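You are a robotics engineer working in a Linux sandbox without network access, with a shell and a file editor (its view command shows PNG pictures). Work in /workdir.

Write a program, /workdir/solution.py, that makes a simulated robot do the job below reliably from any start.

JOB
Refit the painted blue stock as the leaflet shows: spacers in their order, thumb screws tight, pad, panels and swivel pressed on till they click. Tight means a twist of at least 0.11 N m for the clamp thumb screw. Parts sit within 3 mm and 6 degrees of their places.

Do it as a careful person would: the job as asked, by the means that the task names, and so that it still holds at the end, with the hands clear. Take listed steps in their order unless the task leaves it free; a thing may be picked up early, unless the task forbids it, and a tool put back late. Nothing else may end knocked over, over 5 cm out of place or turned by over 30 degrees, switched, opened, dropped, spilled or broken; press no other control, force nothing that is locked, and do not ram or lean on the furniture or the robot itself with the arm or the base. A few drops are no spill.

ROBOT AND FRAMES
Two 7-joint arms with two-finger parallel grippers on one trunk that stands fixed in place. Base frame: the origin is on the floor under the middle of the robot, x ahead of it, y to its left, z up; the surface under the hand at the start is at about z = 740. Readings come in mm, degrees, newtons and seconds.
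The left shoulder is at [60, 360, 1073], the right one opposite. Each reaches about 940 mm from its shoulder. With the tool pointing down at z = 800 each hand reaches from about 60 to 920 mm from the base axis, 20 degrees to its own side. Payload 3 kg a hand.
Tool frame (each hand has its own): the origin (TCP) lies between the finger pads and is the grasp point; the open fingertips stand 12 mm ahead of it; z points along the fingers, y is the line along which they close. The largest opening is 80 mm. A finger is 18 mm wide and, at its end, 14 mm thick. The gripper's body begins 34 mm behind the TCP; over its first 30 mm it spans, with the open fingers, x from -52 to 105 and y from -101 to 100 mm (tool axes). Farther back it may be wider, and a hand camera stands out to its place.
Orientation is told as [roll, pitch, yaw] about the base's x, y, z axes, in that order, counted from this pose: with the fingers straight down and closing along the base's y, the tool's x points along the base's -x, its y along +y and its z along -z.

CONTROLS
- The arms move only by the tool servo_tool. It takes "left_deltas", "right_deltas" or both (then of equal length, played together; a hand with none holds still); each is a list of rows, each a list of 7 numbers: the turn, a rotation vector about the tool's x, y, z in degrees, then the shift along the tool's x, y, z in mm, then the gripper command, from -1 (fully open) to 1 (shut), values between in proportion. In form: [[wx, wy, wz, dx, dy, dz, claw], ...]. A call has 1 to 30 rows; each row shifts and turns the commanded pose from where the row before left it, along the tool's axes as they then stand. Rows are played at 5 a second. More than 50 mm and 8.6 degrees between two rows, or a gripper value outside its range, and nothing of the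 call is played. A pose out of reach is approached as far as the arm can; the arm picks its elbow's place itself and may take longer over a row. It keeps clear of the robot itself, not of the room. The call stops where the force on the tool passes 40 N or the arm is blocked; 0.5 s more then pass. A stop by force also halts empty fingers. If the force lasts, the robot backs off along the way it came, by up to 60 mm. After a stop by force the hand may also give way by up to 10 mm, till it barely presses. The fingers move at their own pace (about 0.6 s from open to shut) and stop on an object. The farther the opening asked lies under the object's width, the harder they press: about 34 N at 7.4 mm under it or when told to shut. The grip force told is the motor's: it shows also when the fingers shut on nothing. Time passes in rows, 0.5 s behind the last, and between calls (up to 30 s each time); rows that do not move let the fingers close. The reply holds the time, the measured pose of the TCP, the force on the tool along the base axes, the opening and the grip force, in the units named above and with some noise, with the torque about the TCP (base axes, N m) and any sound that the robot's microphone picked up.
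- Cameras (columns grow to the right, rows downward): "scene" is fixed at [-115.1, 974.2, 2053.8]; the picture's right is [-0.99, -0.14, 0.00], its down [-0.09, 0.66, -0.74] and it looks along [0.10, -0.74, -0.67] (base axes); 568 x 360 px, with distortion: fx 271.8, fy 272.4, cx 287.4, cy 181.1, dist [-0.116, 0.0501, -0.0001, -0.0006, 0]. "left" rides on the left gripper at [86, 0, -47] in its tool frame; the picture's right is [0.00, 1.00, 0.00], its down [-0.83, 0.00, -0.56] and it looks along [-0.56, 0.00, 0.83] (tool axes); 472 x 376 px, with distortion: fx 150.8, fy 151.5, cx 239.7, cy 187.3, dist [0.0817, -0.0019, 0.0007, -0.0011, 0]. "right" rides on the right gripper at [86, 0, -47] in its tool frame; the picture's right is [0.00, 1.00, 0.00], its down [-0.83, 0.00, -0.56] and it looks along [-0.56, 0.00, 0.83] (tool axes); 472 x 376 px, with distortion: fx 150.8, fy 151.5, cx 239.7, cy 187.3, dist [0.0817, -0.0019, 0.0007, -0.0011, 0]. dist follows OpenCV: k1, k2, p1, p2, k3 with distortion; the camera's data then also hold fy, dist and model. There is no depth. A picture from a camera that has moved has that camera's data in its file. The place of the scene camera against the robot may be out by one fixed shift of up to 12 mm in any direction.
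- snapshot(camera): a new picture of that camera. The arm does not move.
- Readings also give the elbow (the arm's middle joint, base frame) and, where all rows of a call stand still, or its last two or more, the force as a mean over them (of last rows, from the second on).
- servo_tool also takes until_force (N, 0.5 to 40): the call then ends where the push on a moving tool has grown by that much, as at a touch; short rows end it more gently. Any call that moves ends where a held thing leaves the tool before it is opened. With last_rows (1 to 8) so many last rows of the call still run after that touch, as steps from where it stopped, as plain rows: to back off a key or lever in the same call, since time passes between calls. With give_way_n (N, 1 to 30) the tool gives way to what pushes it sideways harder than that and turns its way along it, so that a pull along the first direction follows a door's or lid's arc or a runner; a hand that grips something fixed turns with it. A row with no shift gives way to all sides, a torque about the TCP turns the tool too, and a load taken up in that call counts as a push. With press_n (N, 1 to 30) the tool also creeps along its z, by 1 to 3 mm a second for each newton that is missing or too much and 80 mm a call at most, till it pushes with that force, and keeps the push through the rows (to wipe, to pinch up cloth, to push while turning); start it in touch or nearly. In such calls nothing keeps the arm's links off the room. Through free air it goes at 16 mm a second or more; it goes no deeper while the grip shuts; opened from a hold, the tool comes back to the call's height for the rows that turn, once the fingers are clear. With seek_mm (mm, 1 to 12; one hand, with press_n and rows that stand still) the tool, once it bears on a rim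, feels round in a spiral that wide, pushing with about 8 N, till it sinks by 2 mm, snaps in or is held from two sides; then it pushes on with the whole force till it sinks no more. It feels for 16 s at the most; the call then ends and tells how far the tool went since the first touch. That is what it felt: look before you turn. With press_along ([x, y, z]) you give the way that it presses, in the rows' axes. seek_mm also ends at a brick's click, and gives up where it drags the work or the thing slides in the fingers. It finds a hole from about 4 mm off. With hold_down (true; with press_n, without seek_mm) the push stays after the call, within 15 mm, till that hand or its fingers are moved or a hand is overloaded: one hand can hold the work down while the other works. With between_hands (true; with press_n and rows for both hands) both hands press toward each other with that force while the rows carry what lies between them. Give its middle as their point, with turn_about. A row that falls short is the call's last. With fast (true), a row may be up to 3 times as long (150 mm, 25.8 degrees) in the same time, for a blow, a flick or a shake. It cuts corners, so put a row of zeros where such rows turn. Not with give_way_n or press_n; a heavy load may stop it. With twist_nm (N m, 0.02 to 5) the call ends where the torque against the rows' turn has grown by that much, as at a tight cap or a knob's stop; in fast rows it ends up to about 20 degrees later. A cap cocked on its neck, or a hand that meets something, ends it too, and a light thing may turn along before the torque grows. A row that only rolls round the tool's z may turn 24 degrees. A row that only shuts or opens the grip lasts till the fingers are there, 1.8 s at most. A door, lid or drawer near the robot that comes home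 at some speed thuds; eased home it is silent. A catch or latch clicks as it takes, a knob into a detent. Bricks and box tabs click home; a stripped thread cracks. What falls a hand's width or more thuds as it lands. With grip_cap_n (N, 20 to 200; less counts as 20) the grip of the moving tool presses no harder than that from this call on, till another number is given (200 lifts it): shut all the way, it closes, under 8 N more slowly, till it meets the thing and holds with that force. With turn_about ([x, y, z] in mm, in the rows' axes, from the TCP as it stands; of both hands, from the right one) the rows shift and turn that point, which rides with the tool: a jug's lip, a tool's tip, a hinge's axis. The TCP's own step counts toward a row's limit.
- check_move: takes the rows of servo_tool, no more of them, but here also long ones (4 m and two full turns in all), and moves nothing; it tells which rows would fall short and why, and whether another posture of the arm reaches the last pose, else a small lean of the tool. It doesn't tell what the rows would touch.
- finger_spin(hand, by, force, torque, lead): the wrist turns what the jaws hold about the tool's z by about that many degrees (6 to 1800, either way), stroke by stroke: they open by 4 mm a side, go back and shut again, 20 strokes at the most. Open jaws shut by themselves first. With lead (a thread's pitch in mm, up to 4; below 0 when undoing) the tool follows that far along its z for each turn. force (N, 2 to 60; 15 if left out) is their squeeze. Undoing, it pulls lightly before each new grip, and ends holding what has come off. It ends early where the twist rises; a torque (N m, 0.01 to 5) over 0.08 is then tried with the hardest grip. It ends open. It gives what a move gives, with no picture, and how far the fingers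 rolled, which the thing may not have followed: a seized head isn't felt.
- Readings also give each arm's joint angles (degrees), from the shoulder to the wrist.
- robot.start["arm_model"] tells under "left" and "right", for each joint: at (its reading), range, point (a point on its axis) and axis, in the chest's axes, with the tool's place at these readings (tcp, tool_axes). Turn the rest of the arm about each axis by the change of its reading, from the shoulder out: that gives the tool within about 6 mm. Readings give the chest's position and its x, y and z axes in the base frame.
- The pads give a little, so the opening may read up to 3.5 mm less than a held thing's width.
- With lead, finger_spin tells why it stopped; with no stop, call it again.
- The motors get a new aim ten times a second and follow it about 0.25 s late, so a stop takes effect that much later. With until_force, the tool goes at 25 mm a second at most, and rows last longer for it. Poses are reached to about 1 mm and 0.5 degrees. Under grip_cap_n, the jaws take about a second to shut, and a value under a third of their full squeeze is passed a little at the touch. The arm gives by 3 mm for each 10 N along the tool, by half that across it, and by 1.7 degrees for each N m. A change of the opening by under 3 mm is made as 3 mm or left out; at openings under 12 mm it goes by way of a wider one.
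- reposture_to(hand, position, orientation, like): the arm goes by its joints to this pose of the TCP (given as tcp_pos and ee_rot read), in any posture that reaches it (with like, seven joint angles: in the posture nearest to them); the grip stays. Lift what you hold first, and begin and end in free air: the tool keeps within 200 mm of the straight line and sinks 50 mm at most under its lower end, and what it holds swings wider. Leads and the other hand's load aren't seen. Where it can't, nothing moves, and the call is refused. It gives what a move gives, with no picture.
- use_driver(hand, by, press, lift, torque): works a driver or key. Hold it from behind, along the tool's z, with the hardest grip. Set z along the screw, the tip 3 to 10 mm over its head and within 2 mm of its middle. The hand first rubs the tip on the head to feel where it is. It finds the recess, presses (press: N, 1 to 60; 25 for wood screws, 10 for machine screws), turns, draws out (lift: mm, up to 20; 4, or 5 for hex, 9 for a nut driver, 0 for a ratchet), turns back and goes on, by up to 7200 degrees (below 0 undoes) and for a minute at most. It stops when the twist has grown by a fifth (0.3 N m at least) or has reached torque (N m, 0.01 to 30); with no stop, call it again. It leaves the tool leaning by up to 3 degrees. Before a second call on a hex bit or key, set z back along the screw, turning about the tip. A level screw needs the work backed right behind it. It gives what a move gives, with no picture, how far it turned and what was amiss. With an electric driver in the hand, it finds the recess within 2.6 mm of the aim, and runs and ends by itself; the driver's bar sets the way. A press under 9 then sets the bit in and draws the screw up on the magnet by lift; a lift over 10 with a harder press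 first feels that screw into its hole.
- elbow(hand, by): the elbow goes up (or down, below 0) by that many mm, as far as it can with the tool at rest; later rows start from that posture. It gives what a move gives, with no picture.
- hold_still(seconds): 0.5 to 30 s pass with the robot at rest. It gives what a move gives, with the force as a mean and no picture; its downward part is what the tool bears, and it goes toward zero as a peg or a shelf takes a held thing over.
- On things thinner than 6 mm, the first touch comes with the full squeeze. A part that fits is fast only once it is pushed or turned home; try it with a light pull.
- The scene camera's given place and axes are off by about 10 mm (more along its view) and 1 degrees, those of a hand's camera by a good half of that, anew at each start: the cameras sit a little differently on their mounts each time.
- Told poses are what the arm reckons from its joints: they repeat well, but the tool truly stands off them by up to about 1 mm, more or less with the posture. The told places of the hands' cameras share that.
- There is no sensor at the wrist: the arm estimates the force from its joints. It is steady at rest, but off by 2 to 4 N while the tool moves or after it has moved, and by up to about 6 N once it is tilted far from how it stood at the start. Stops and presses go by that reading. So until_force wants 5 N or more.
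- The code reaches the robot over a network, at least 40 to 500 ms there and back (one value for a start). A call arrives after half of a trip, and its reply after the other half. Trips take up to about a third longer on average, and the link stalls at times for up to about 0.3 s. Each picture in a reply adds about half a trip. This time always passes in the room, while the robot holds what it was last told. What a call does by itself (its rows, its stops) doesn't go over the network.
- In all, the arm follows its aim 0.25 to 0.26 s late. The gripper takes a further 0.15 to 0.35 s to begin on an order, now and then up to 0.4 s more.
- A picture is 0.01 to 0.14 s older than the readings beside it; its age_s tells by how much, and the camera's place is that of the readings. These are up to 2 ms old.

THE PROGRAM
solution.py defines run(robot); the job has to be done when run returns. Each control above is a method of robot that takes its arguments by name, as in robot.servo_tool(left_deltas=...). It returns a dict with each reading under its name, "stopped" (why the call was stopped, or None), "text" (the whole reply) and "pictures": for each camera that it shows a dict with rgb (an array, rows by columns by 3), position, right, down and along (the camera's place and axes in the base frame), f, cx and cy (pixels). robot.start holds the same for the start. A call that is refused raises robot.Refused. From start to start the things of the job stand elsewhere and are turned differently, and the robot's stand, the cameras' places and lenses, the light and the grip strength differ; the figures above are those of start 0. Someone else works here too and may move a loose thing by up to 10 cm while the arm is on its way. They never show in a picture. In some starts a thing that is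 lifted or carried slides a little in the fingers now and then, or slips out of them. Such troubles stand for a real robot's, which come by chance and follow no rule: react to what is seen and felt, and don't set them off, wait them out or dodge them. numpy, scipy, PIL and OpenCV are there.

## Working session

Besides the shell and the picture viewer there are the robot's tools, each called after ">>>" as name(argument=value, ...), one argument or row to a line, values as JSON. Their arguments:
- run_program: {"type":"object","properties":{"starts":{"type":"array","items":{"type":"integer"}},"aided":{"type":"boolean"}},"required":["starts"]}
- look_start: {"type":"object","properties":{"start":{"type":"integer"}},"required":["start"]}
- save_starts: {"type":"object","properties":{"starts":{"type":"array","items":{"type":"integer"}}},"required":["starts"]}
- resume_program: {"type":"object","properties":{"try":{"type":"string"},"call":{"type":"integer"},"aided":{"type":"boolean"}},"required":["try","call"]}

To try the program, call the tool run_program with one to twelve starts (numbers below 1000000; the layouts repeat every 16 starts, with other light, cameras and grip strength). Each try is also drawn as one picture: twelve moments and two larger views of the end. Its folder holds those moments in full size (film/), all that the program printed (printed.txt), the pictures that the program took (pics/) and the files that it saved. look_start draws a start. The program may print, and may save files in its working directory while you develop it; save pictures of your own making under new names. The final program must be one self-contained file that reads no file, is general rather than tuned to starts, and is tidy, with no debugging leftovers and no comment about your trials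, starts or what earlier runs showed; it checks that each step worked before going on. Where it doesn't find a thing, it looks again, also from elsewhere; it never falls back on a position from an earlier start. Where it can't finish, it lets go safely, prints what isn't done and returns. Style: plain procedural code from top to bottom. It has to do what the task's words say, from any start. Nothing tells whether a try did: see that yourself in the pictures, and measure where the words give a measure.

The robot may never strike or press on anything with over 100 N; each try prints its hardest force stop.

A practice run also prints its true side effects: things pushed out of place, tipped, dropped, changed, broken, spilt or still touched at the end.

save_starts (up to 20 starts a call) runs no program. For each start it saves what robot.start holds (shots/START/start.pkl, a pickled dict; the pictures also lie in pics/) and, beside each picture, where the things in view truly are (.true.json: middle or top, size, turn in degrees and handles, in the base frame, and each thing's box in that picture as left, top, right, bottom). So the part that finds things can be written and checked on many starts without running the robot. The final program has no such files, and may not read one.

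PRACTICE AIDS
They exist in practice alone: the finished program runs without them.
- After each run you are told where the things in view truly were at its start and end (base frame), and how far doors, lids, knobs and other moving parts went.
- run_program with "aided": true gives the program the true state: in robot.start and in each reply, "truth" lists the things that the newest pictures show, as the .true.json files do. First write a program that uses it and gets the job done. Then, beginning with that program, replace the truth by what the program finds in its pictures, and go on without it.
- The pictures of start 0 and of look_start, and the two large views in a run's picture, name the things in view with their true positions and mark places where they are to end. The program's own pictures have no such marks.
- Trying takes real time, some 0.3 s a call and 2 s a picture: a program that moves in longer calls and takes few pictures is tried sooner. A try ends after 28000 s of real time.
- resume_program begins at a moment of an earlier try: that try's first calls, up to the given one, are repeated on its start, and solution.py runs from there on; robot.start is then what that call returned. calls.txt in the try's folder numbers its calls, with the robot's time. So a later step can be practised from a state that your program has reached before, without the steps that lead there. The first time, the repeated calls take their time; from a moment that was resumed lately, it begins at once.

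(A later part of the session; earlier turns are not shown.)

View /workdir/v/a.png

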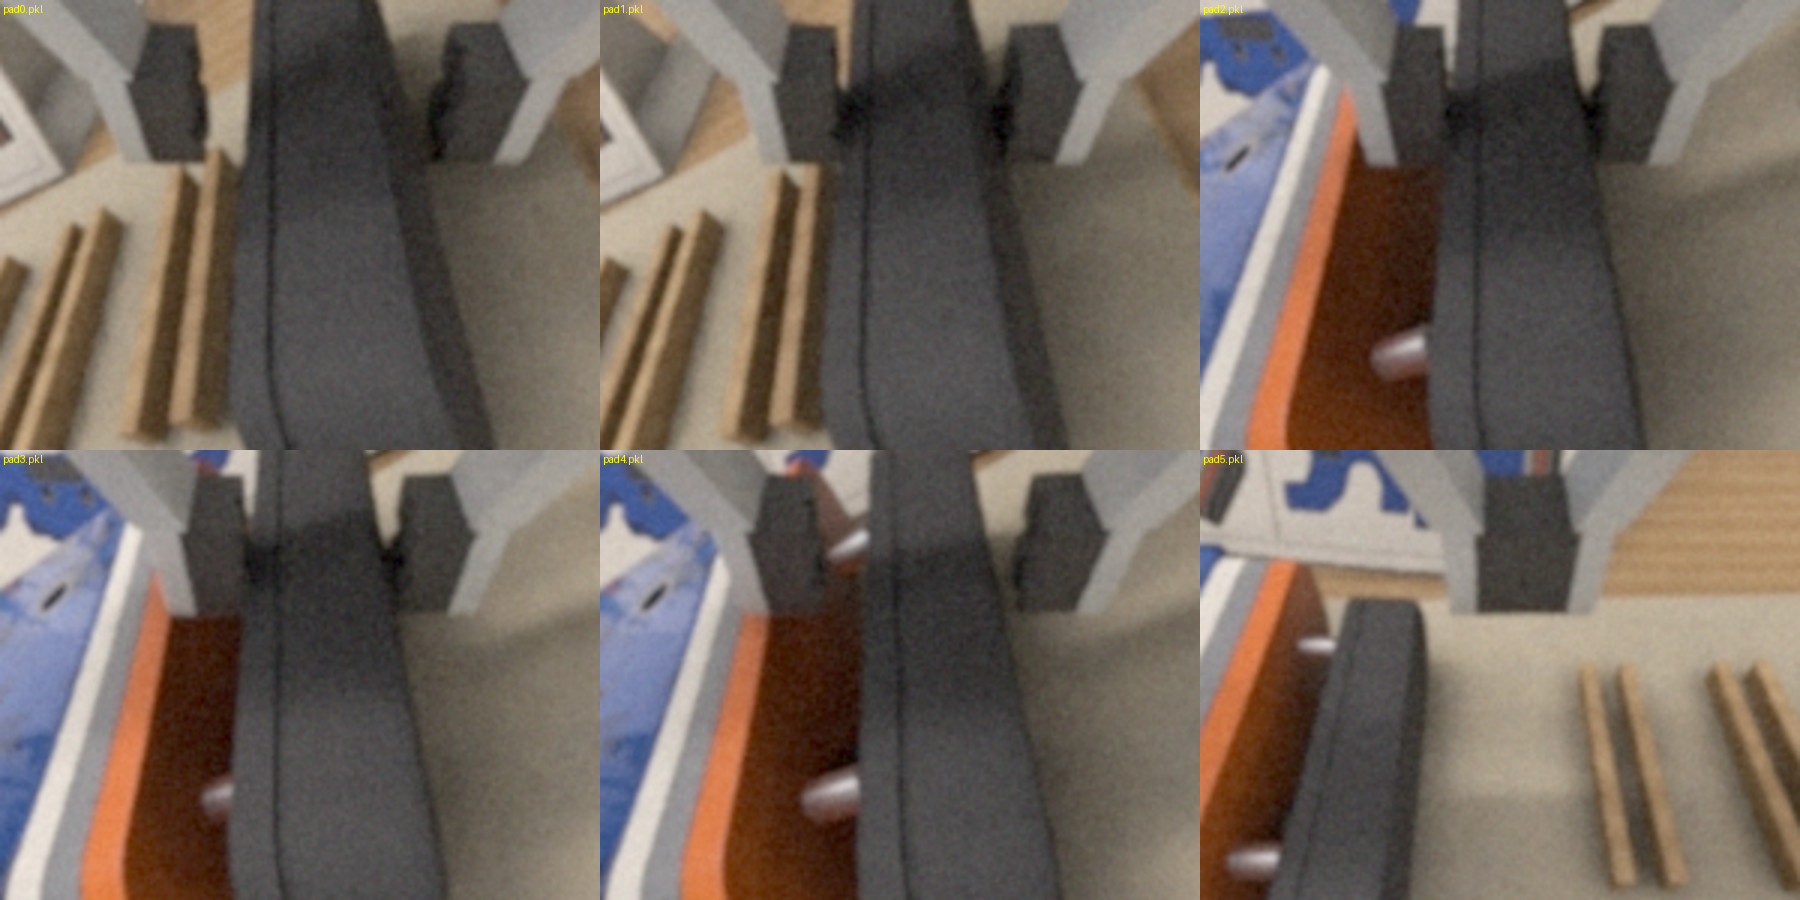

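```bash
cd /workdir; ls; ls runs; cat dev/lib0.py; cat dev/e6.py; cat mk.sh last.sh
```

```text
crop.py
dev
last.sh
mk.sh
mont.py
pics
runs
shots
show_truth.py
solution.py
start0
v
002_start1
003_start5
004_start5
005_start5
006_start5
007_start5
008_start5
009_start5
010_start5
011_start5
import math, pickle, time
import numpy as np
import cv2
from scipy.spatial.transform import Rotation as Rot

DOWN = np.diag([-1.0, 1.0, -1.0])
S = {}

def rot(axis, deg):
    return Rot.from_rotvec(np.asarray(axis, float) / np.linalg.norm(axis) * math.radians(deg)).as_matrix()
def ori(roll=0, pitch=0, yaw=0):
    return Rot.from_euler('xyz', [roll, pitch, yaw], degrees=True).as_matrix() @ DOWN
def rpy(R):
    return Rot.from_matrix(R @ DOWN.T).as_euler('xyz', degrees=True)
def note(r):
    S['last'] = r
    return r
def pose(h):
    r = S['last']
    return np.array(r[h + '_tcp_pos'], float), ori(*r[h + '_ee_rot'])
def rows_to(p0, R0, p1, R1, claw, step=45, turn=8, n=None):
    rv = Rot.from_matrix(R0.T @ R1).as_rotvec()
    if n is None:
        n = max(1, int(math.ceil(max(np.linalg.norm(p1 - p0) / step, np.degrees(np.linalg.norm(rv)) / turn))))
    rows = []
    for i in range(n):
        Ri = R0 @ Rot.from_rotvec(rv * i / n).as_matrix()
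        rows.append([*map(float, np.degrees(rv / n)), *map(float, Ri.T @ (p1 - p0) / n), float(claw)])
    return rows
def claw_of(w):
    return float(np.clip(1 - w / 40.0, -1, 1))
def move(h, p, R=None, w=None, step=45, turn=8, tail=0, **kw):
    p0, R0 = cmd(h)
    if R is None: R = R0
    if w is not None: S['claw'][h] = claw_of(w)
    rows = rows_to(p0, R0, np.asarray(p, float), R, S['claw'][h], step, turn)
    rows += [[0, 0, 0, 0, 0, 0, S['claw'][h]]] * tail
    for i in range(0, len(rows), 30):
        r = note(S['robot'].servo_tool(**{h + '_deltas': rows[i:i + 30]}, **kw))
        if r['stopped']: break
    p1, R1 = pose(h)
    S['cmd'][h] = (np.asarray(p, float), R)
    if r['stopped'] or set(kw) - {'until_force', 'grip_cap_n', 'twist_nm'}: S['cmd'][h] = (p1, R1)
    if S.get('quiet') and not r['stopped'] and not extra(r) and np.linalg.norm(p1 - p) < 1.5: return r
    print('move', h, np.round(p, 1), 'err', np.round(p1 - p, 1), round(np.degrees(Rot.from_matrix(R.T @ R1).magnitude()), 2), 'F', r[h + '_ft_force'], 'w', r[h + '_grip_width'], short(r), extra(r))
    return r
def short(r):
    return (r['stopped'] or '').split(';')[0].replace('the force on the tool changed by as much as was asked', 'TOUCH').replace('stopped in ', '')
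def grip(h, w, **kw):
    S['claw'][h] = claw_of(w)
    r = note(S['robot'].servo_tool(**{h + '_deltas': [[0, 0, 0, 0, 0, 0, S['claw'][h]]]}, **kw))
    print('grip', h, w, r[h + '_grip_width'], r[h + '_grasp_force'], r[h + '_ft_force'], r['stopped'], extra(r))
    return r
def snap(h, name=None):
    r = S['robot'].snapshot(camera=h)
    pic = r['pictures'][h]
    if name:
        d = dict(pic); d['truth'] = r.get('truth'); d['tcp'] = S['last'].get(h + '_tcp_pos'); d['rot'] = S['last'].get(h + '_ee_rot')
        pickle.dump(d, open(name + '.pkl', 'wb'))
    return pic
CAM = np.array([86.0, 0, -47.0])
LOOK = np.array([-0.562, 0, 0.827])
def cam_at(h, c, R, **kw):
    return move(h, np.asarray(c, float) - R @ CAM, R, **kw)
def begin(robot):
    S['robot'] = robot
    S['last'] = robot.start
    S['cmd'] = {h: pose(h) for h in ('left', 'right')}
    S['claw'] = {h: claw_of(robot.start[h + '_grip_width']) for h in ('left', 'right')}
def thing(name, r=None):
    r = r or S['robot'].start
    t = r['truth']
    if isinstance(t, dict): t = t['things']
    return [x for x in t if x['name'] == name]
def send(h, rows, **kw):
    return note(S['robot'].servo_tool(**{h + '_deltas': rows}, **kw))
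def extra(r):
    return [l for l in r['text'].split('\n') if not l.startswith(('left', 'right', 'chest', 'time', 'stopped in'))]
def show(tag, h, r):
    print(tag, r[h + '_tcp_pos'], r[h + '_ee_rot'], 'F', r[h + '_ft_force'], 'M', r[h + '_moment'], 'w', r[h + '_grip_width'], r[h + '_grasp_force'], r['stopped'], extra(r))
def cmd(h):
    return S['cmd'][h]
def sync(h):
    S['cmd'][h] = pose(h)
def step(h, d, size=45, **kw):
    q = S.get('quiet'); S['quiet'] = False
    r = move(h, cmd(h)[0] + np.asarray(d, float), step=size, **kw)
    S['quiet'] = q
    return r
def board():
    B = np.array(thing('beige work board')[0]['centre']); B[2] = 0
    return B
def tell(*names, r=None):
    for n in names:
        for t in thing(n, r or S['last']): print('   TRUTH', n, np.array(t['centre']) - board(), t['yaw'], t['tilt'])
def run(robot):
    np.set_printoptions(suppress=True)
    begin(robot); S['quiet'] = True
    h = 'right'
    move(h, [600, -120, 850], ori(), w=0); move(h, [600, -120, 770])
    step(h, [0, 0, -15], 1, until_force=5); print('tip', pose(h)[0])
    for i in range(3): step(h, [0, 0, -1], 1, tail=2); print('tip', pose(h)[0])
    step(h, [0, 0, 80])
    PHI, O, TIP = 30, 3.5, 9.5
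    pad = np.array([685, -317.3, 771.5])
    R = rot([1, 0, 0], PHI) @ ori()
    w = (26 + O * math.sin(math.radians(PHI))) / math.cos(math.radians(PHI))
    off = np.array([0, 13, 19.5]) + (O - TIP) * R[:, 2] - w / 2 * R[:, 1]
    move(h, pad + off + [0, 0, 70], R, w=44)
    move(h, pad + off - 20 * R[:, 2])
    move(h, pad + off, step=5)
    snap('right', 'pad0')
    grip(h, 0, grip_cap_n=20); grip(h, 0)
    snap('right', 'pad1')
    step(h, [0, 0, 20], 4)
    tell('black recoil pad', r=robot.snapshot(camera='right'))
    step(h, [0, 0, 40], 10)
    show('hold', h, note(robot.hold_still(seconds=5)))
    tell('black recoil pad', r=robot.snapshot(camera='right'))
    c = np.array([676.0, -83, 784.8])
    move(h, c + off + [0, 0, 47])
    move(h, c + off)
    snap('right', 'pad2')
    tell('black recoil pad', r=robot.snapshot(camera='right'))
    step(h, [0, 25, 0], 1, until_force=7); print('mouth at', pose(h)[0] - off + [0, 13, 0])
    snap('right', 'pad3')
    tell('black recoil pad', 'orange butt spacer', r=robot.snapshot(camera='right'))
    step(h, [0, 0, 0], w=38, tail=3)
    tell('black recoil pad', r=robot.snapshot(camera='right'))
    snap('right', 'pad4')
    step(h, -25 * R[:, 2], 4)
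    tell('black recoil pad', r=robot.snapshot(camera='right'))
    move(h, [676, -125, 835], ori(), w=0)
    move(h, [676, -125, 790])
    tell('black recoil pad', r=robot.snapshot(camera='right'))
    step(h, [0, 45, 0], 2, until_force=8); print('at', pose(h)[0])
    tell('black recoil pad', 'blue butt stock', 'beige work board', r=robot.snapshot(camera='right'))
    for i in range(8):
        step(h, [0, 2, 0], 1, tail=2); print('at', pose(h)[0])
    tell('black recoil pad', 'blue butt stock', 'beige work board', r=robot.snapshot(camera='right'))
    step(h, [0, -25, 0]); step(h, [0, 0, 60])
    snap('right', 'pad5')
#!/bin/sh
cat "$@" > /workdir/solution.py
#!/bin/sh
cut -c1-${1:-260} $(ls -d /workdir/runs/*/ | tail -1)printed.txt
```

```bash
cd /workdir; cat dev/cam.py; cat show_truth.py; python show_truth.py | head -80; cat shots/5/pics/*scene*.true.json | head -150
```

```text
import numpy as np, cv2, pickle, math
from scipy.spatial.transform import Rotation as Rot
from scipy.optimize import least_squares
def load(f): return pickle.load(open(f,'rb'))
def told(p):
    R=np.array([p['right'],p['down'],p['along']],float).T
    u,_,vt=np.linalg.svd(R)
    return u@vt, np.array(p['position'],float)
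def camera(p,cal):
    R,c=told(p)
    cal=np.concatenate([cal,np.zeros(12-len(cal))])
    d=np.array(p['dist'],float).copy(); d[0]+=cal[10]; d[1]+=cal[11]
    return dict(R=R@Rot.from_rotvec(np.radians(cal[3:6])).as_matrix(), c=c+R@cal[:3], f=np.array([p['f']+cal[6],p['fy']+cal[7]]), pp=np.array([p['cx']+cal[8],p['cy']+cal[9]]), d=d, rgb=p['rgb'])
def project(C,P):
    q=(np.asarray(P,float)-C['c'])@C['R']
    z=np.maximum(q[...,2],1e-3); x=q[...,0]/z; y=q[...,1]/z
    r2=np.minimum(x*x+y*y,9); k1,k2,p1,p2,_=C['d']
    g=1+k1*r2+k2*r2*r2
    return np.stack([x*g+2*p1*x*y+p2*(r2+2*x*x), y*g+p1*(r2+2*y*y)+2*p2*x*y],-1)*C['f']+C['pp']
def rays(C,uv):
    m=(np.asarray(uv,float)-C['pp'])/C['f']; x=m[...,0].copy(); y=m[...,1].copy(); k1,k2,p1,p2,_=C['d']
    for _ in range(25):
        r2=x*x+y*y; g=1+k1*r2+k2*r2*r2
        x,y=(m[...,0]-2*p1*x*y-p2*(r2+2*x*x))/g,(m[...,1]-p1*(r2+2*y*y)-2*p2*x*y)/g
    d=np.stack([x,y,np.ones_like(x)],-1)@C['R'].T
    return d/np.linalg.norm(d,axis=-1,keepdims=True)
def onplane(C,uv,z,axis=2):
    d=rays(C,uv); t=(z-C['c'][axis])/d[...,axis]
    return C['c']+d*t[...,None]
def ortho(C,o,u,v,nu,nv,res,interp=cv2.INTER_CUBIC):
    a,b=np.meshgrid(np.arange(nu)*res,np.arange(nv)*res)
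    P=np.asarray(o,float)+a[...,None]*np.asarray(u,float)+b[...,None]*np.asarray(v,float)
    uv=project(C,P).astype(np.float32)
    return cv2.remap(C['rgb'],uv[...,0],uv[...,1],interp)
import json,sys
for s in range(16):
    th={}
    for c in ('left','right','scene'):
        d=json.load(open(f'shots/{s}/pics/000_{c}.true.json'))
        for i,t in enumerate(d['things']):
            th[(t['name'],tuple(t['centre']))]=t
    print('start',s)
    for k,t in th.items():
        print('   ',t['name'].ljust(20),t['centre'],t['size'],t['yaw'],t['tilt'],t['foot_top_z'],{k:v for k,v in t.items() if k not in('name','centre','size','yaw','tilt','foot_top_z','box')})
start 0
    white butt spacer    [685.0, -314.0, 771.0] [135.0, 39.0, 8.0] 0.0 90 [752.0, 791.0] {}
    grey butt spacer     [685.0, -209.0, 771.0] [135.0, 39.0, 8.0] 0.0 90 [752.0, 791.0] {}
    orange butt spacer   [685.0, -262.0, 771.0] [135.0, 39.0, 8.0] 0.0 90 [752.0, 791.0] {}
    blue cheek rest      [513.0, -399.0, 771.0] [120.0, 79.0, 38.0] 156.0 0 [752.0, 790.0] {}
    black recoil pad     [685.0, -368.0, 771.0] [135.0, 39.0, 26.0] 0.0 90 [752.0, 791.0] {}
    clamp thumb screw    [567.0, 453.0, 765.0] [27.0, 27.0, 37.0] 56.0 90 [752.0, 779.0] {}
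    clamp thumb screw    [528.0, 129.0, 765.0] [27.0, 27.0, 37.0] -60.0 90 [752.0, 779.0] {}
    carbon side panel    [745.0, 370.0, 764.0] [110.0, 32.0, 17.0] 167.0 6 [750.0, 778.0] {}
    rubber grip panel    [584.0, 346.0, 763.0] [38.0, 58.0, 20.0] 107.0 25 [744.0, 781.0] {}
    push button swivel   [519.0, 295.0, 784.0] [38.0, 14.0, 41.0] 0.0 0 [764.0, 805.0] {}
    blue butt stock      [676.0, 92.0, 785.0] [335.0, 138.0, 38.0] -90.0 0 [766.0, 804.0] {}
    beige work board     [630.0, 20.0, 764.0] [860.0, 310.0, 48.0] -90.0 0 [740.0, 788.0] {}
start 1
    white butt spacer    [585.0, -214.0, 771.0] [135.0, 39.0, 8.0] 0.0 90 [752.0, 791.0] {}
    grey butt spacer     [585.0, -109.0, 771.0] [135.0, 39.0, 8.0] 0.0 90 [752.0, 791.0] {}
    orange butt spacer   [585.0, -162.0, 771.0] [135.0, 39.0, 8.0] 0.0 90 [752.0, 791.0] {}
    blue cheek rest      [417.0, -44.0, 771.0] [120.0, 79.0, 38.0] 140.0 0 [752.0, 790.0] {}
    black recoil pad     [585.0, -268.0, 771.0] [135.0, 39.0, 26.0] 0.0 90 [752.0, 791.0] {}
    clamp thumb screw    [358.0, 242.0, 749.0] [27.0, 27.0, 37.0] -129.0 67 [727.0, 772.0] {}
    clamp thumb screw    [474.0, 114.0, 765.0] [27.0, 27.0, 37.0] -51.0 90 [752.0, 779.0] {}
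    carbon side panel    [637.0, 502.0, 764.0] [110.0, 32.0, 17.0] -179.0 0 [756.0, 773.0] {}
    rubber grip panel    [444.0, 339.0, 762.0] [38.0, 58.0, 20.0] 69.0 0 [752.0, 772.0] {}
    push button swivel   [419.0, 395.0, 784.0] [38.0, 14.0, 41.0] 0.0 0 [764.0, 805.0] {}
    blue butt stock      [576.0, 192.0, 785.0] [335.0, 138.0, 38.0] -90.0 0 [766.0, 804.0] {}
    stock leaflet        [813.0, 136.0, 873.0] [420.0, 193.0, 265.0] -89.0 0 [740.0, 1005.0] {}
    beige work board     [530.0, 120.0, 764.0] [860.0, 310.0, 48.0] -90.0 0 [740.0, 788.0] {}
    wooden rod handle    [810.0, 595.0, 811.0] [24.0, 24.0, 110.0] -90.0 0 [756.0, 866.0] {}
start 2
    white butt spacer    [635.0, -264.0, 771.0] [135.0, 39.0, 8.0] 0.0 90 [752.0, 791.0] {}
    grey butt spacer     [635.0, -159.0, 771.0] [135.0, 39.0, 8.0] 0.0 90 [752.0, 791.0] {}
    orange butt spacer   [635.0, -212.0, 771.0] [135.0, 39.0, 8.0] 0.0 90 [752.0, 791.0] {}
    blue cheek rest      [466.0, -235.0, 771.0] [120.0, 79.0, 38.0] 93.0 0 [752.0, 790.0] {}
    black recoil pad     [635.0, -318.0, 771.0] [135.0, 39.0, 26.0] 0.0 90 [752.0, 791.0] {}
    clamp thumb screw    [739.0, 278.0, 765.0] [27.0, 27.0, 37.0] -77.0 90 [752.0, 779.0] {}
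    clamp thumb screw    [459.0, 192.0, 765.0] [27.0, 27.0, 37.0] -54.0 90 [752.0, 779.0] {}
    carbon side panel    [680.0, 420.0, 764.0] [110.0, 32.0, 17.0] -90.0 0 [756.0, 773.0] {}
    rubber grip panel    [617.0, 392.0, 762.0] [38.0, 58.0, 20.0] -178.0 25 [745.0, 779.0] {}
    push button swivel   [469.0, 345.0, 784.0] [38.0, 14.0, 41.0] 0.0 0 [764.0, 805.0] {}
    blue butt stock      [626.0, 143.0, 785.0] [335.0, 138.0, 38.0] -90.0 0 [766.0, 804.0] {}
    beige work board     [580.0, 70.0, 764.0] [860.0, 310.0, 48.0] -90.0 0 [740.0, 788.0] {}
start 3
    white butt spacer    [635.0, -364.0, 771.0] [135.0, 39.0, 8.0] 0.0 90 [752.0, 791.0] {}
    grey butt spacer     [635.0, -259.0, 771.0] [135.0, 39.0, 8.0] 0.0 90 [752.0, 791.0] {}
    orange butt spacer   [635.0, -312.0, 771.0] [135.0, 39.0, 8.0] 0.0 90 [752.0, 791.0] {}
    blue cheek rest      [458.0, -405.0, 771.0] [120.0, 79.0, 38.0] -170.0 0 [752.0, 790.0] {}
    black recoil pad     [635.0, -418.0, 771.0] [135.0, 39.0, 26.0] 0.0 90 [752.0, 791.0] {}
    clamp thumb screw    [766.0, 186.0, 749.0] [27.0, 27.0, 37.0] -37.0 67 [727.0, 772.0] {}
    clamp thumb screw    [477.0, 54.0, 766.0] [27.0, 27.0, 37.0] 89.0 90 [748.0, 784.0] {}
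    carbon side panel    [755.0, 100.0, 748.0] [110.0, 32.0, 17.0] -87.0 29 [733.0, 764.0] {}
    rubber grip panel    [563.0, 367.0, 762.0] [38.0, 58.0, 20.0] -144.0 0 [752.0, 772.0] {}
    push button swivel   [469.0, 245.0, 784.0] [38.0, 14.0, 41.0] 0.0 0 [764.0, 805.0] {}
    blue butt stock      [626.0, 43.0, 785.0] [335.0, 138.0, 38.0] -90.0 0 [766.0, 804.0] {}
    beige work board     [580.0, -30.0, 764.0] [860.0, 310.0, 48.0] -90.0 0 [740.0, 788.0] {}
start 4
    white butt spacer    [585.0, -214.0, 771.0] [135.0, 39.0, 8.0] 0.0 90 [752.0, 791.0] {}
    grey butt spacer     [585.0, -109.0, 771.0] [135.0, 39.0, 8.0] 0.0 90 [752.0, 791.0] {}
    orange butt spacer   [585.0, -162.0, 771.0] [135.0, 39.0, 8.0] 0.0 90 [752.0, 791.0] {}
    blue cheek rest      [413.0, 1.0, 771.0] [120.0, 79.0, 38.0] 151.0 0 [752.0, 790.0] {}
    black recoil pad     [585.0, -268.0, 771.0] [135.0, 39.0, 26.0] 0.0 90 [752.0, 791.0] {}
    clamp thumb screw    [513.0, 422.0, 766.0] [27.0, 27.0, 37.0] -32.0 90 [750.0, 781.0] {}
    clamp thumb screw    [501.0, 502.0, 766.0] [27.0, 27.0, 37.0] -54.0 90 [747.0, 784.0] {}
    carbon side panel    [698.0, 448.0, 755.0] [110.0, 32.0, 17.0] 47.0 23 [732.0, 777.0] {}
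    rubber grip panel    [369.0, 286.0, 756.0] [38.0, 58.0, 20.0] 52.0 28 [731.0, 781.0] {}
    push button swivel   [419.0, 395.0, 784.0] [38.0, 14.0, 41.0] 0.0 0 [764.0, 805.0] {}
    blue butt stock      [576.0, 193.0, 785.0] [335.0, 138.0, 38.0] -90.0 0 [766.0, 804.0] {}
    beige work board     [530.0, 120.0, 764.0] [860.0, 310.0, 48.0] -90.0 0 [740.0, 788.0] {}
    stock leaflet        [844.0, 108.0, 873.0] [420.0, 193.0, 265.0] -87.0 0 [740.0, 1005.0] {}
start 5
    white butt spacer    [685.0, -264.0, 771.0] [135.0, 39.0, 8.0] 0.0 90 [752.0, 791.0] {}
    grey butt spacer     [685.0, -159.0, 771.0] [135.0, 39.0, 8.0] 0.0 90 [752.0, 791.0] {}
    orange butt spacer   [685.0, -212.0, 771.0] [135.0, 39.0, 8.0] 0.0 90 [752.0, 791.0] {}
    blue cheek rest      [523.0, -3.0, 771.0] [120.0, 79.0, 38.0] 88.0 0 [752.0, 790.0] {}
    black recoil pad     [685.0, -318.0, 771.0] [135.0, 39.0, 26.0] 0.0 90 [752.0, 791.0] {}
    clamp thumb screw    [492.0, 499.0, 766.0] [27.0, 27.0, 37.0] -131.0 90 [751.0, 780.0] {}
    clamp thumb screw    [573.0, 384.0, 762.0] [27.0, 27.0, 37.0] -104.0 66 [739.0, 785.0] {}
    carbon side panel    [697.0, 355.0, 760.0] [110.0, 32.0, 17.0] 167.0 0 [752.0, 769.0] {}
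    rubber grip panel    [795.0, 322.0, 750.0] [38.0, 58.0, 20.0] -1.0 25 [733.0, 767.0] {}
    push button swivel   [519.0, 345.0, 784.0] [38.0, 14.0, 41.0] 0.0 0 [764.0, 805.0] {}
    blue butt stock      [676.0, 143.0, 785.0] [335.0, 138.0, 38.0] -90.0 0 [766.0, 804.0] {}
{"time_s": 0.0, "things": [{"name": "white butt spacer", "centre": [685.0, -264.0, 771.0], "size": [135.0, 39.0, 8.0], "yaw": 0.0, "tilt": 90, "foot_top_z": [752.0, 791.0], "box": [180, 174, 192, 180]}, {"name": "grey butt spacer", "centre": [685.0, -159.0, 771.0], "size": [135.0, 39.0, 8.0], "yaw": 0.0, "tilt": 90, "foot_top_z": [752.0, 791.0], "box": [170, 182, 188, 190]}, {"name": "orange butt spacer", "centre": [685.0, -212.0, 771.0], "size": [135.0, 39.0, 8.0], "yaw": 0.0, "tilt": 90, "foot_top_z": [752.0, 791.0], "box": [175, 178, 193, 186]}, {"name": "blue cheek rest", "centre": [523.0, -3.0, 771.0], "size": [120.0, 79.0, 38.0], "yaw": 88.0, "tilt": 0, "foot_top_z": [752.0, 790.0], "box": [173, 195, 194, 211]}, {"name": "black recoil pad", "centre": [685.0, -318.0, 771.0], "size": [135.0, 39.0, 26.0], "yaw": 0.0, "tilt": 90, "foot_top_z": [752.0, 791.0], "box": [183, 171, 191, 176]}, {"name": "clamp thumb screw", "centre": [492.0, 499.0, 766.0], "size": [27.0, 27.0, 37.0], "yaw": -131.0, "tilt": 90, "foot_top_z": [751.0, 780.0], "box": [125, 258, 132, 266]}, {"name": "clamp thumb screw", "centre": [573.0, 384.0, 762.0], "size": [27.0, 27.0, 37.0], "yaw": -104.0, "tilt": 66, "foot_top_z": [739.0, 785.0], "box": [131, 239, 137, 247]}, {"name": "carbon side panel", "centre": [697.0, 355.0, 760.0], "size": [110.0, 32.0, 17.0], "yaw": 167.0, "tilt": 0, "foot_top_z": [752.0, 769.0], "box": [111, 228, 127, 240]}, {"name": "rubber grip panel", "centre": [795.0, 322.0, 750.0], "size": [38.0, 58.0, 20.0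], "yaw": -1.0, "tilt": 25, "foot_top_z": [733.0, 767.0], "box": [106, 223, 117, 232]}, {"name": "push button swivel", "centre": [519.0, 345.0, 784.0], "size": [38.0, 14.0, 41.0], "yaw": 0.0, "tilt": 0, "foot_top_z": [764.0, 805.0]}, {"name": "blue butt stock", "centre": [676.0, 143.0, 785.0], "size": [335.0, 138.0, 38.0], "yaw": -90.0, "tilt": 0, "foot_top_z": [766.0, 804.0], "box": [124, 190, 175, 233]}, {"name": "beige work board", "centre": [630.0, 70.0, 764.0], "size": [860.0, 310.0, 48.0], "yaw": -90.0, "tilt": 0, "foot_top_z": [740.0, 788.0], "box": [86, 174, 204, 269]}, {"name": "brass rod guide", "centre": [765.0, 595.0, 767.0], "size": [20.0, 20.0, 30.0], "yaw": -90.0, "tilt": 0, "foot_top_z": [752.0, 782.0], "box": [69, 259, 74, 265]}, {"name": "wooden rod handle", "centre": [910.0, 545.0, 811.0], "size": [24.0, 24.0, 110.0], "yaw": -90.0, "tilt": 0, "foot_top_z": [756.0, 866.0], "box": [50, 232, 61, 247]}]}Traceback (most recent call last):
  File "/workdir/show_truth.py", line 10, in <module>
    print('   ',t['name'].ljust(20),t['centre'],t['size'],t['yaw'],t['tilt'],t['foot_top_z'],{k:v for k,v in t.items() if k not in('name','centre','size','yaw','tilt','foot_top_z','box')})
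    ~~~~~^^^^^^^^^^^^^^^^^^^^^^^^^^^^^^^^^^^^^^^^^^^^^^^^^^^^^^^^^^^^^^^^^^^^^^^^^^^^^^^^^^^^^^^^^^^^^^^^^^^^^^^^^^^^^^^^^^^^^^^^^^^^^^^^^^^^^^^^^^^^^^^^^^^^^^^^^^^^^^^^^^^^^^^^^^^^^^^^^^^
BrokenPipeError: [Errno 32] Broken pipe
```

View /workdir/start0/pics/000_left.png

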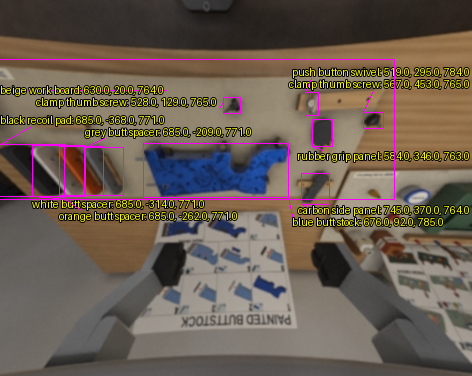

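```bash
cd /workdir; ls v runs/004_start5 runs/003_start5 runs/011_start5; cat mont.py crop.py; cat dev/pv.py; cat dev/e5.py dev/e4.py
```

```text
runs/003_start5:
calls.txt
film
film.png
leaf_00.pkl
leaf_01.pkl
leaf_02.pkl
leaf_03.pkl
leaf_10.pkl
leaf_11.pkl
leaf_12.pkl
leaf_13.pkl
leaf_20.pkl
leaf_21.pkl
leaf_22.pkl
leaf_23.pkl
pics
printed.txt
solution.py

runs/004_start5:
butta.pkl
buttb.pkl
calls.txt
cara.pkl
carb.pkl
carc.pkl
cheeka.pkl
cheekb.pkl
comb0.pkl
comb1.pkl
comb2.pkl
film
film.png
pics
printed.txt
ruba.pkl
rubb.pkl
rubc.pkl
scr0a.pkl
scr0b.pkl
scr0c.pkl
scr1a.pkl
scr1b.pkl
scr1c.pkl
solution.py
spa.pkl
spb.pkl
spc.pkl
spd.pkl
sw0.pkl
sw1.pkl
sw2.pkl
top0.pkl
top1.pkl
top2.pkl
top3.pkl
top4.pkl
top5.pkl
topall.pkl

runs/011_start5:
calls.txt
film
film.png
pad0.pkl
pad1.pkl
pad2.pkl
pad3.pkl
pad4.pkl
pad5.pkl
pics
printed.txt
solution.py

v:
a.png
all_left_0.png
all_left_1.png
all_right_0.png
all_right_1.png
b.png
s0_left.png
s0_right.png
s0_scene.png
import sys, pickle, numpy as np
from PIL import Image, ImageDraw
# usage: mont.py out cols scale rot180 files...
out, cols, sc, r180 = sys.argv[1], int(sys.argv[2]), float(sys.argv[3]), int(sys.argv[4])
ims=[]
for f in sys.argv[5:]:
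    im = Image.fromarray(pickle.load(open(f,'rb'))['rgb']) if f.endswith('.pkl') else Image.open(f).convert('RGB')
    if r180: im=im.rotate(180)
    im=im.resize((int(im.width*sc),int(im.height*sc)),Image.BICUBIC)
    ImageDraw.Draw(im).text((3,3),f.split('/')[-1],fill=(255,255,0))
    ims.append(im)
w,h=max(i.width for i in ims),max(i.height for i in ims)
W=Image.new('RGB',(w*cols,h*((len(ims)+cols-1)//cols)))
for i,im in enumerate(ims): W.paste(im,((i%cols)*w,(i//cols)*h))
W.save(out)
import sys, pickle, numpy as np
from PIL import Image, ImageDraw
# crop.py out cols scale cx cy w h files (rotated 180 first)
out, cols, sc = sys.argv[1], int(sys.argv[2]), float(sys.argv[3])
cx,cy,w,h=map(int,sys.argv[4:8])
ims=[]
for f in sys.argv[8:]:
    im = Image.fromarray(pickle.load(open(f,'rb'))['rgb']) if f.endswith('.pkl') else Image.open(f).convert('RGB')
    im=im.crop((cx-w//2,cy-h//2,cx+w//2,cy+h//2)).rotate(180)
    im=Image.fromarray((255*(np.asarray(im)/255.)**0.7).astype(np.uint8))
    im=im.resize((int(im.width*sc),int(im.height*sc)),Image.BICUBIC)
    ImageDraw.Draw(im).text((3,3),f.split('/')[-1],fill=(255,255,0))
    ims.append(im)
w,h=max(i.width for i in ims),max(i.height for i in ims)
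W=Image.new('RGB',(w*cols,h*((len(ims)+cols-1)//cols)))
for i,im in enumerate(ims): W.paste(im,((i%cols)*w,(i//cols)*h))
W.save(out)
import sys; sys.path.insert(0,'dev')
from orth import *
def planeview(Cs,o,u,v,a0,a1,b0,b1,res=0.2,grid=10,g=.6):
    o,u,v=map(np.array,(o,u,v))
    ims=[ortho(c,o+u*a0+v*b0,u,v,int((a1-a0)/res),int((b1-b0)/res),res) for c in Cs]
    im=np.median(ims,0); im=Image.fromarray((255*(im/255.)**g).astype(np.uint8)); d=ImageDraw.Draw(im)
    for b in range(b0,b1+1,grid):
        d.text((0,(b-b0)/res-5),str(b),fill=(255,255,0))
        for a in range(a0,a1+1,grid):
            x,y=(a-a0)/res,(b-b0)/res; d.line([x-1,y,x+1,y],fill=(255,0,0)); d.line([x,y-1,x,y+1],fill=(255,0,0))
    for a in range(a0,a1+1,grid): d.text(((a-a0)/res-8,0),str(a),fill=(255,255,0))
    return im
if __name__=='__main__':
  R='runs/005_start5/'
  c=lambda n:[camera(load(R+n+'.pkl'),x2[:12])]
  a=planeview(c('hand_0_80'),[500,-20,1000],[-1,0,0],[0,0,-1],-80,120,-160,40,0.35,20)
  b=planeview(c('hand_180_0'),[500,-20,1000],[1,0,0],[0,0,-1],-80,120,-160,40,0.35,20)
  e=planeview(c('near_150'),[500,-11,999.2],[-1,0,0],[0,0,-1],-50,50,-50,20,0.14,10)
  W=Image.new('RGB',(1900,600)); W.paste(a,(0,0)); W.paste(b,(580,0)); W.paste(e,(1160,0)); W.save('v/a.png')
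def run(robot):
    np.set_printoptions(suppress=True)
    begin(robot); S['quiet'] = True
    B = board()
    h = 'right'
    R = rot([0,0,1], -90) @ ori(0, -15, 0)
    move('left', B + [46, 70, 950], R); move('left', B + [46, 70, 860], R)
    move(h, B + [46.7, -130, 860], ori(), w=0)
    for z in (790, 790, 796, 802, 806, 810, 812):
        move(h, B + [46.7, -122, 830]); move(h, B + [46.7, -122, z])
        step(h, [0, 20, 0], 1, until_force=6); print('   z', z, 'at', pose(h)[0] - B)
        step(h, [0, -5, 0])
    move(h, B + [46.7, -130, 860])
    for k, y in enumerate((-334.5, -229.5, -282)):
        move(h, B + [55, y, 850], ori(), w=26)
        move(h, B + [55, y, 791.5])
        grip(h, 0)
        move(h, B + [55, y, 805])
        move(h, B + [55, y, 850])
        move(h, B + [46.7, -146, 850])
        move(h, B + [46.7, -146, 805])
        if k == 0:
            for dx, dz in ((0, 0), (1, 0), (-1, 0), (0, 1), (0, -1), (2, 0), (-2, 0), (0, 2), (0, -2), (3, 0), (-3, 0), (0, 3), (0, -3)):
                move(h, B + [46.7 + dx, -143, 805 + dz], ori())
                print('OFFSET', dx, dz)
                step(h, [0, 16, 0], 2, until_force=7, tail=2)
                print('   at', pose(h)[0] - B)
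                move(h, [*(cmd(h)[0] * [1, 0, 1] + [0, B[1] - 143, 0])])
        move(h, B + [46.7, -143, 805], ori())
        step(h, [0, 34, 0], 2, until_force=7); print('   at', pose(h)[0] - B)
        step(h, [0, -1.5, 0], w=12, tail=3)
        step(h, [0, 0, 30], 5)
        snap('left', f'sp{k}b')
        tell('white butt spacer', 'grey butt spacer', 'orange butt spacer', 'blue butt stock', r=robot.snapshot(camera='right'))
        move(h, B + [46.7, -165, 835], w=0)
        move(h, B + [46.7, -165, 792])
        step(h, [0, 58, 0], 3, until_force=8); print('   at', pose(h)[0] - B)
        step(h, [0, -10, 0]); step(h, [0, 0, 50])
        tell('white butt spacer', 'grey butt spacer', 'orange butt spacer', 'blue butt stock', r=robot.snapshot(camera='right'))
def run(robot):
    begin(robot)
    B = np.array(thing('beige work board')[0]['centre']); B[2] = 0
    h = 'right'
    P = B + [55, -334, 830]
    move(h, P, ori(), w=30)
    for i in range(3): show('zero', h, send(h, [[0, 0, 0, 0, 0, 0, S['claw'][h]]]))
    show('hold', h, note(robot.hold_still(seconds=1)))
    for i in range(6): step(h, [0.2, 0, 0])
    for i in range(6): step(h, [-0.2, 0, 0])
    for i in range(4): step(h, [0, 0.5, 0])
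    for i in range(4): step(h, [0, -0.5, 0])
    for i in range(4): step(h, [0, 0, 0.5])
    for i in range(4): step(h, [0, 0, -0.5])
    for i in range(5): show('turn', h, send(h, [[0.2, 0.2, 0.2, 0, 0, 0, S['claw'][h]]]))
    for i in range(5): move(h, P, ori())
    step(h, [0, 0, 20]); show('hold', h, note(robot.hold_still(seconds=1)))
    step(h, [0, 0, -20], 5, 2); show('hold', h, note(robot.hold_still(seconds=1)))
    r = robot.check_move(right_deltas=[[0, 0, 0, 0, 0, -100, 0], [0, 0, 200, 0, 0, 0, 0]]); print(r)
    r = robot.check_move(right_deltas=[[0, 0, 0, 0, 0, -100, 0], [0, 0, 20, 0, 0, 0, 0]]); print(r)
    r = robot.check_move(right_deltas=[[0, 0, 0, -400, 0, -100, 0], [0, 0, 20, 0, 0, 0, 0]]); print(r)
```

```bash
cd /workdir; R=runs/004_start5; python mont.py v/a.png 4 1 1 $R/topall.pkl $R/comb1.pkl $R/sw0.pkl $R/sw1.pkl $R/scr0a.pkl $R/scr1b.pkl $R/cara.pkl $R/carb.pkl $R/ruba.pkl $R/rubb.pkl $R/cheeka.pkl $R/butta.pkl
```

```text
(no output)
```

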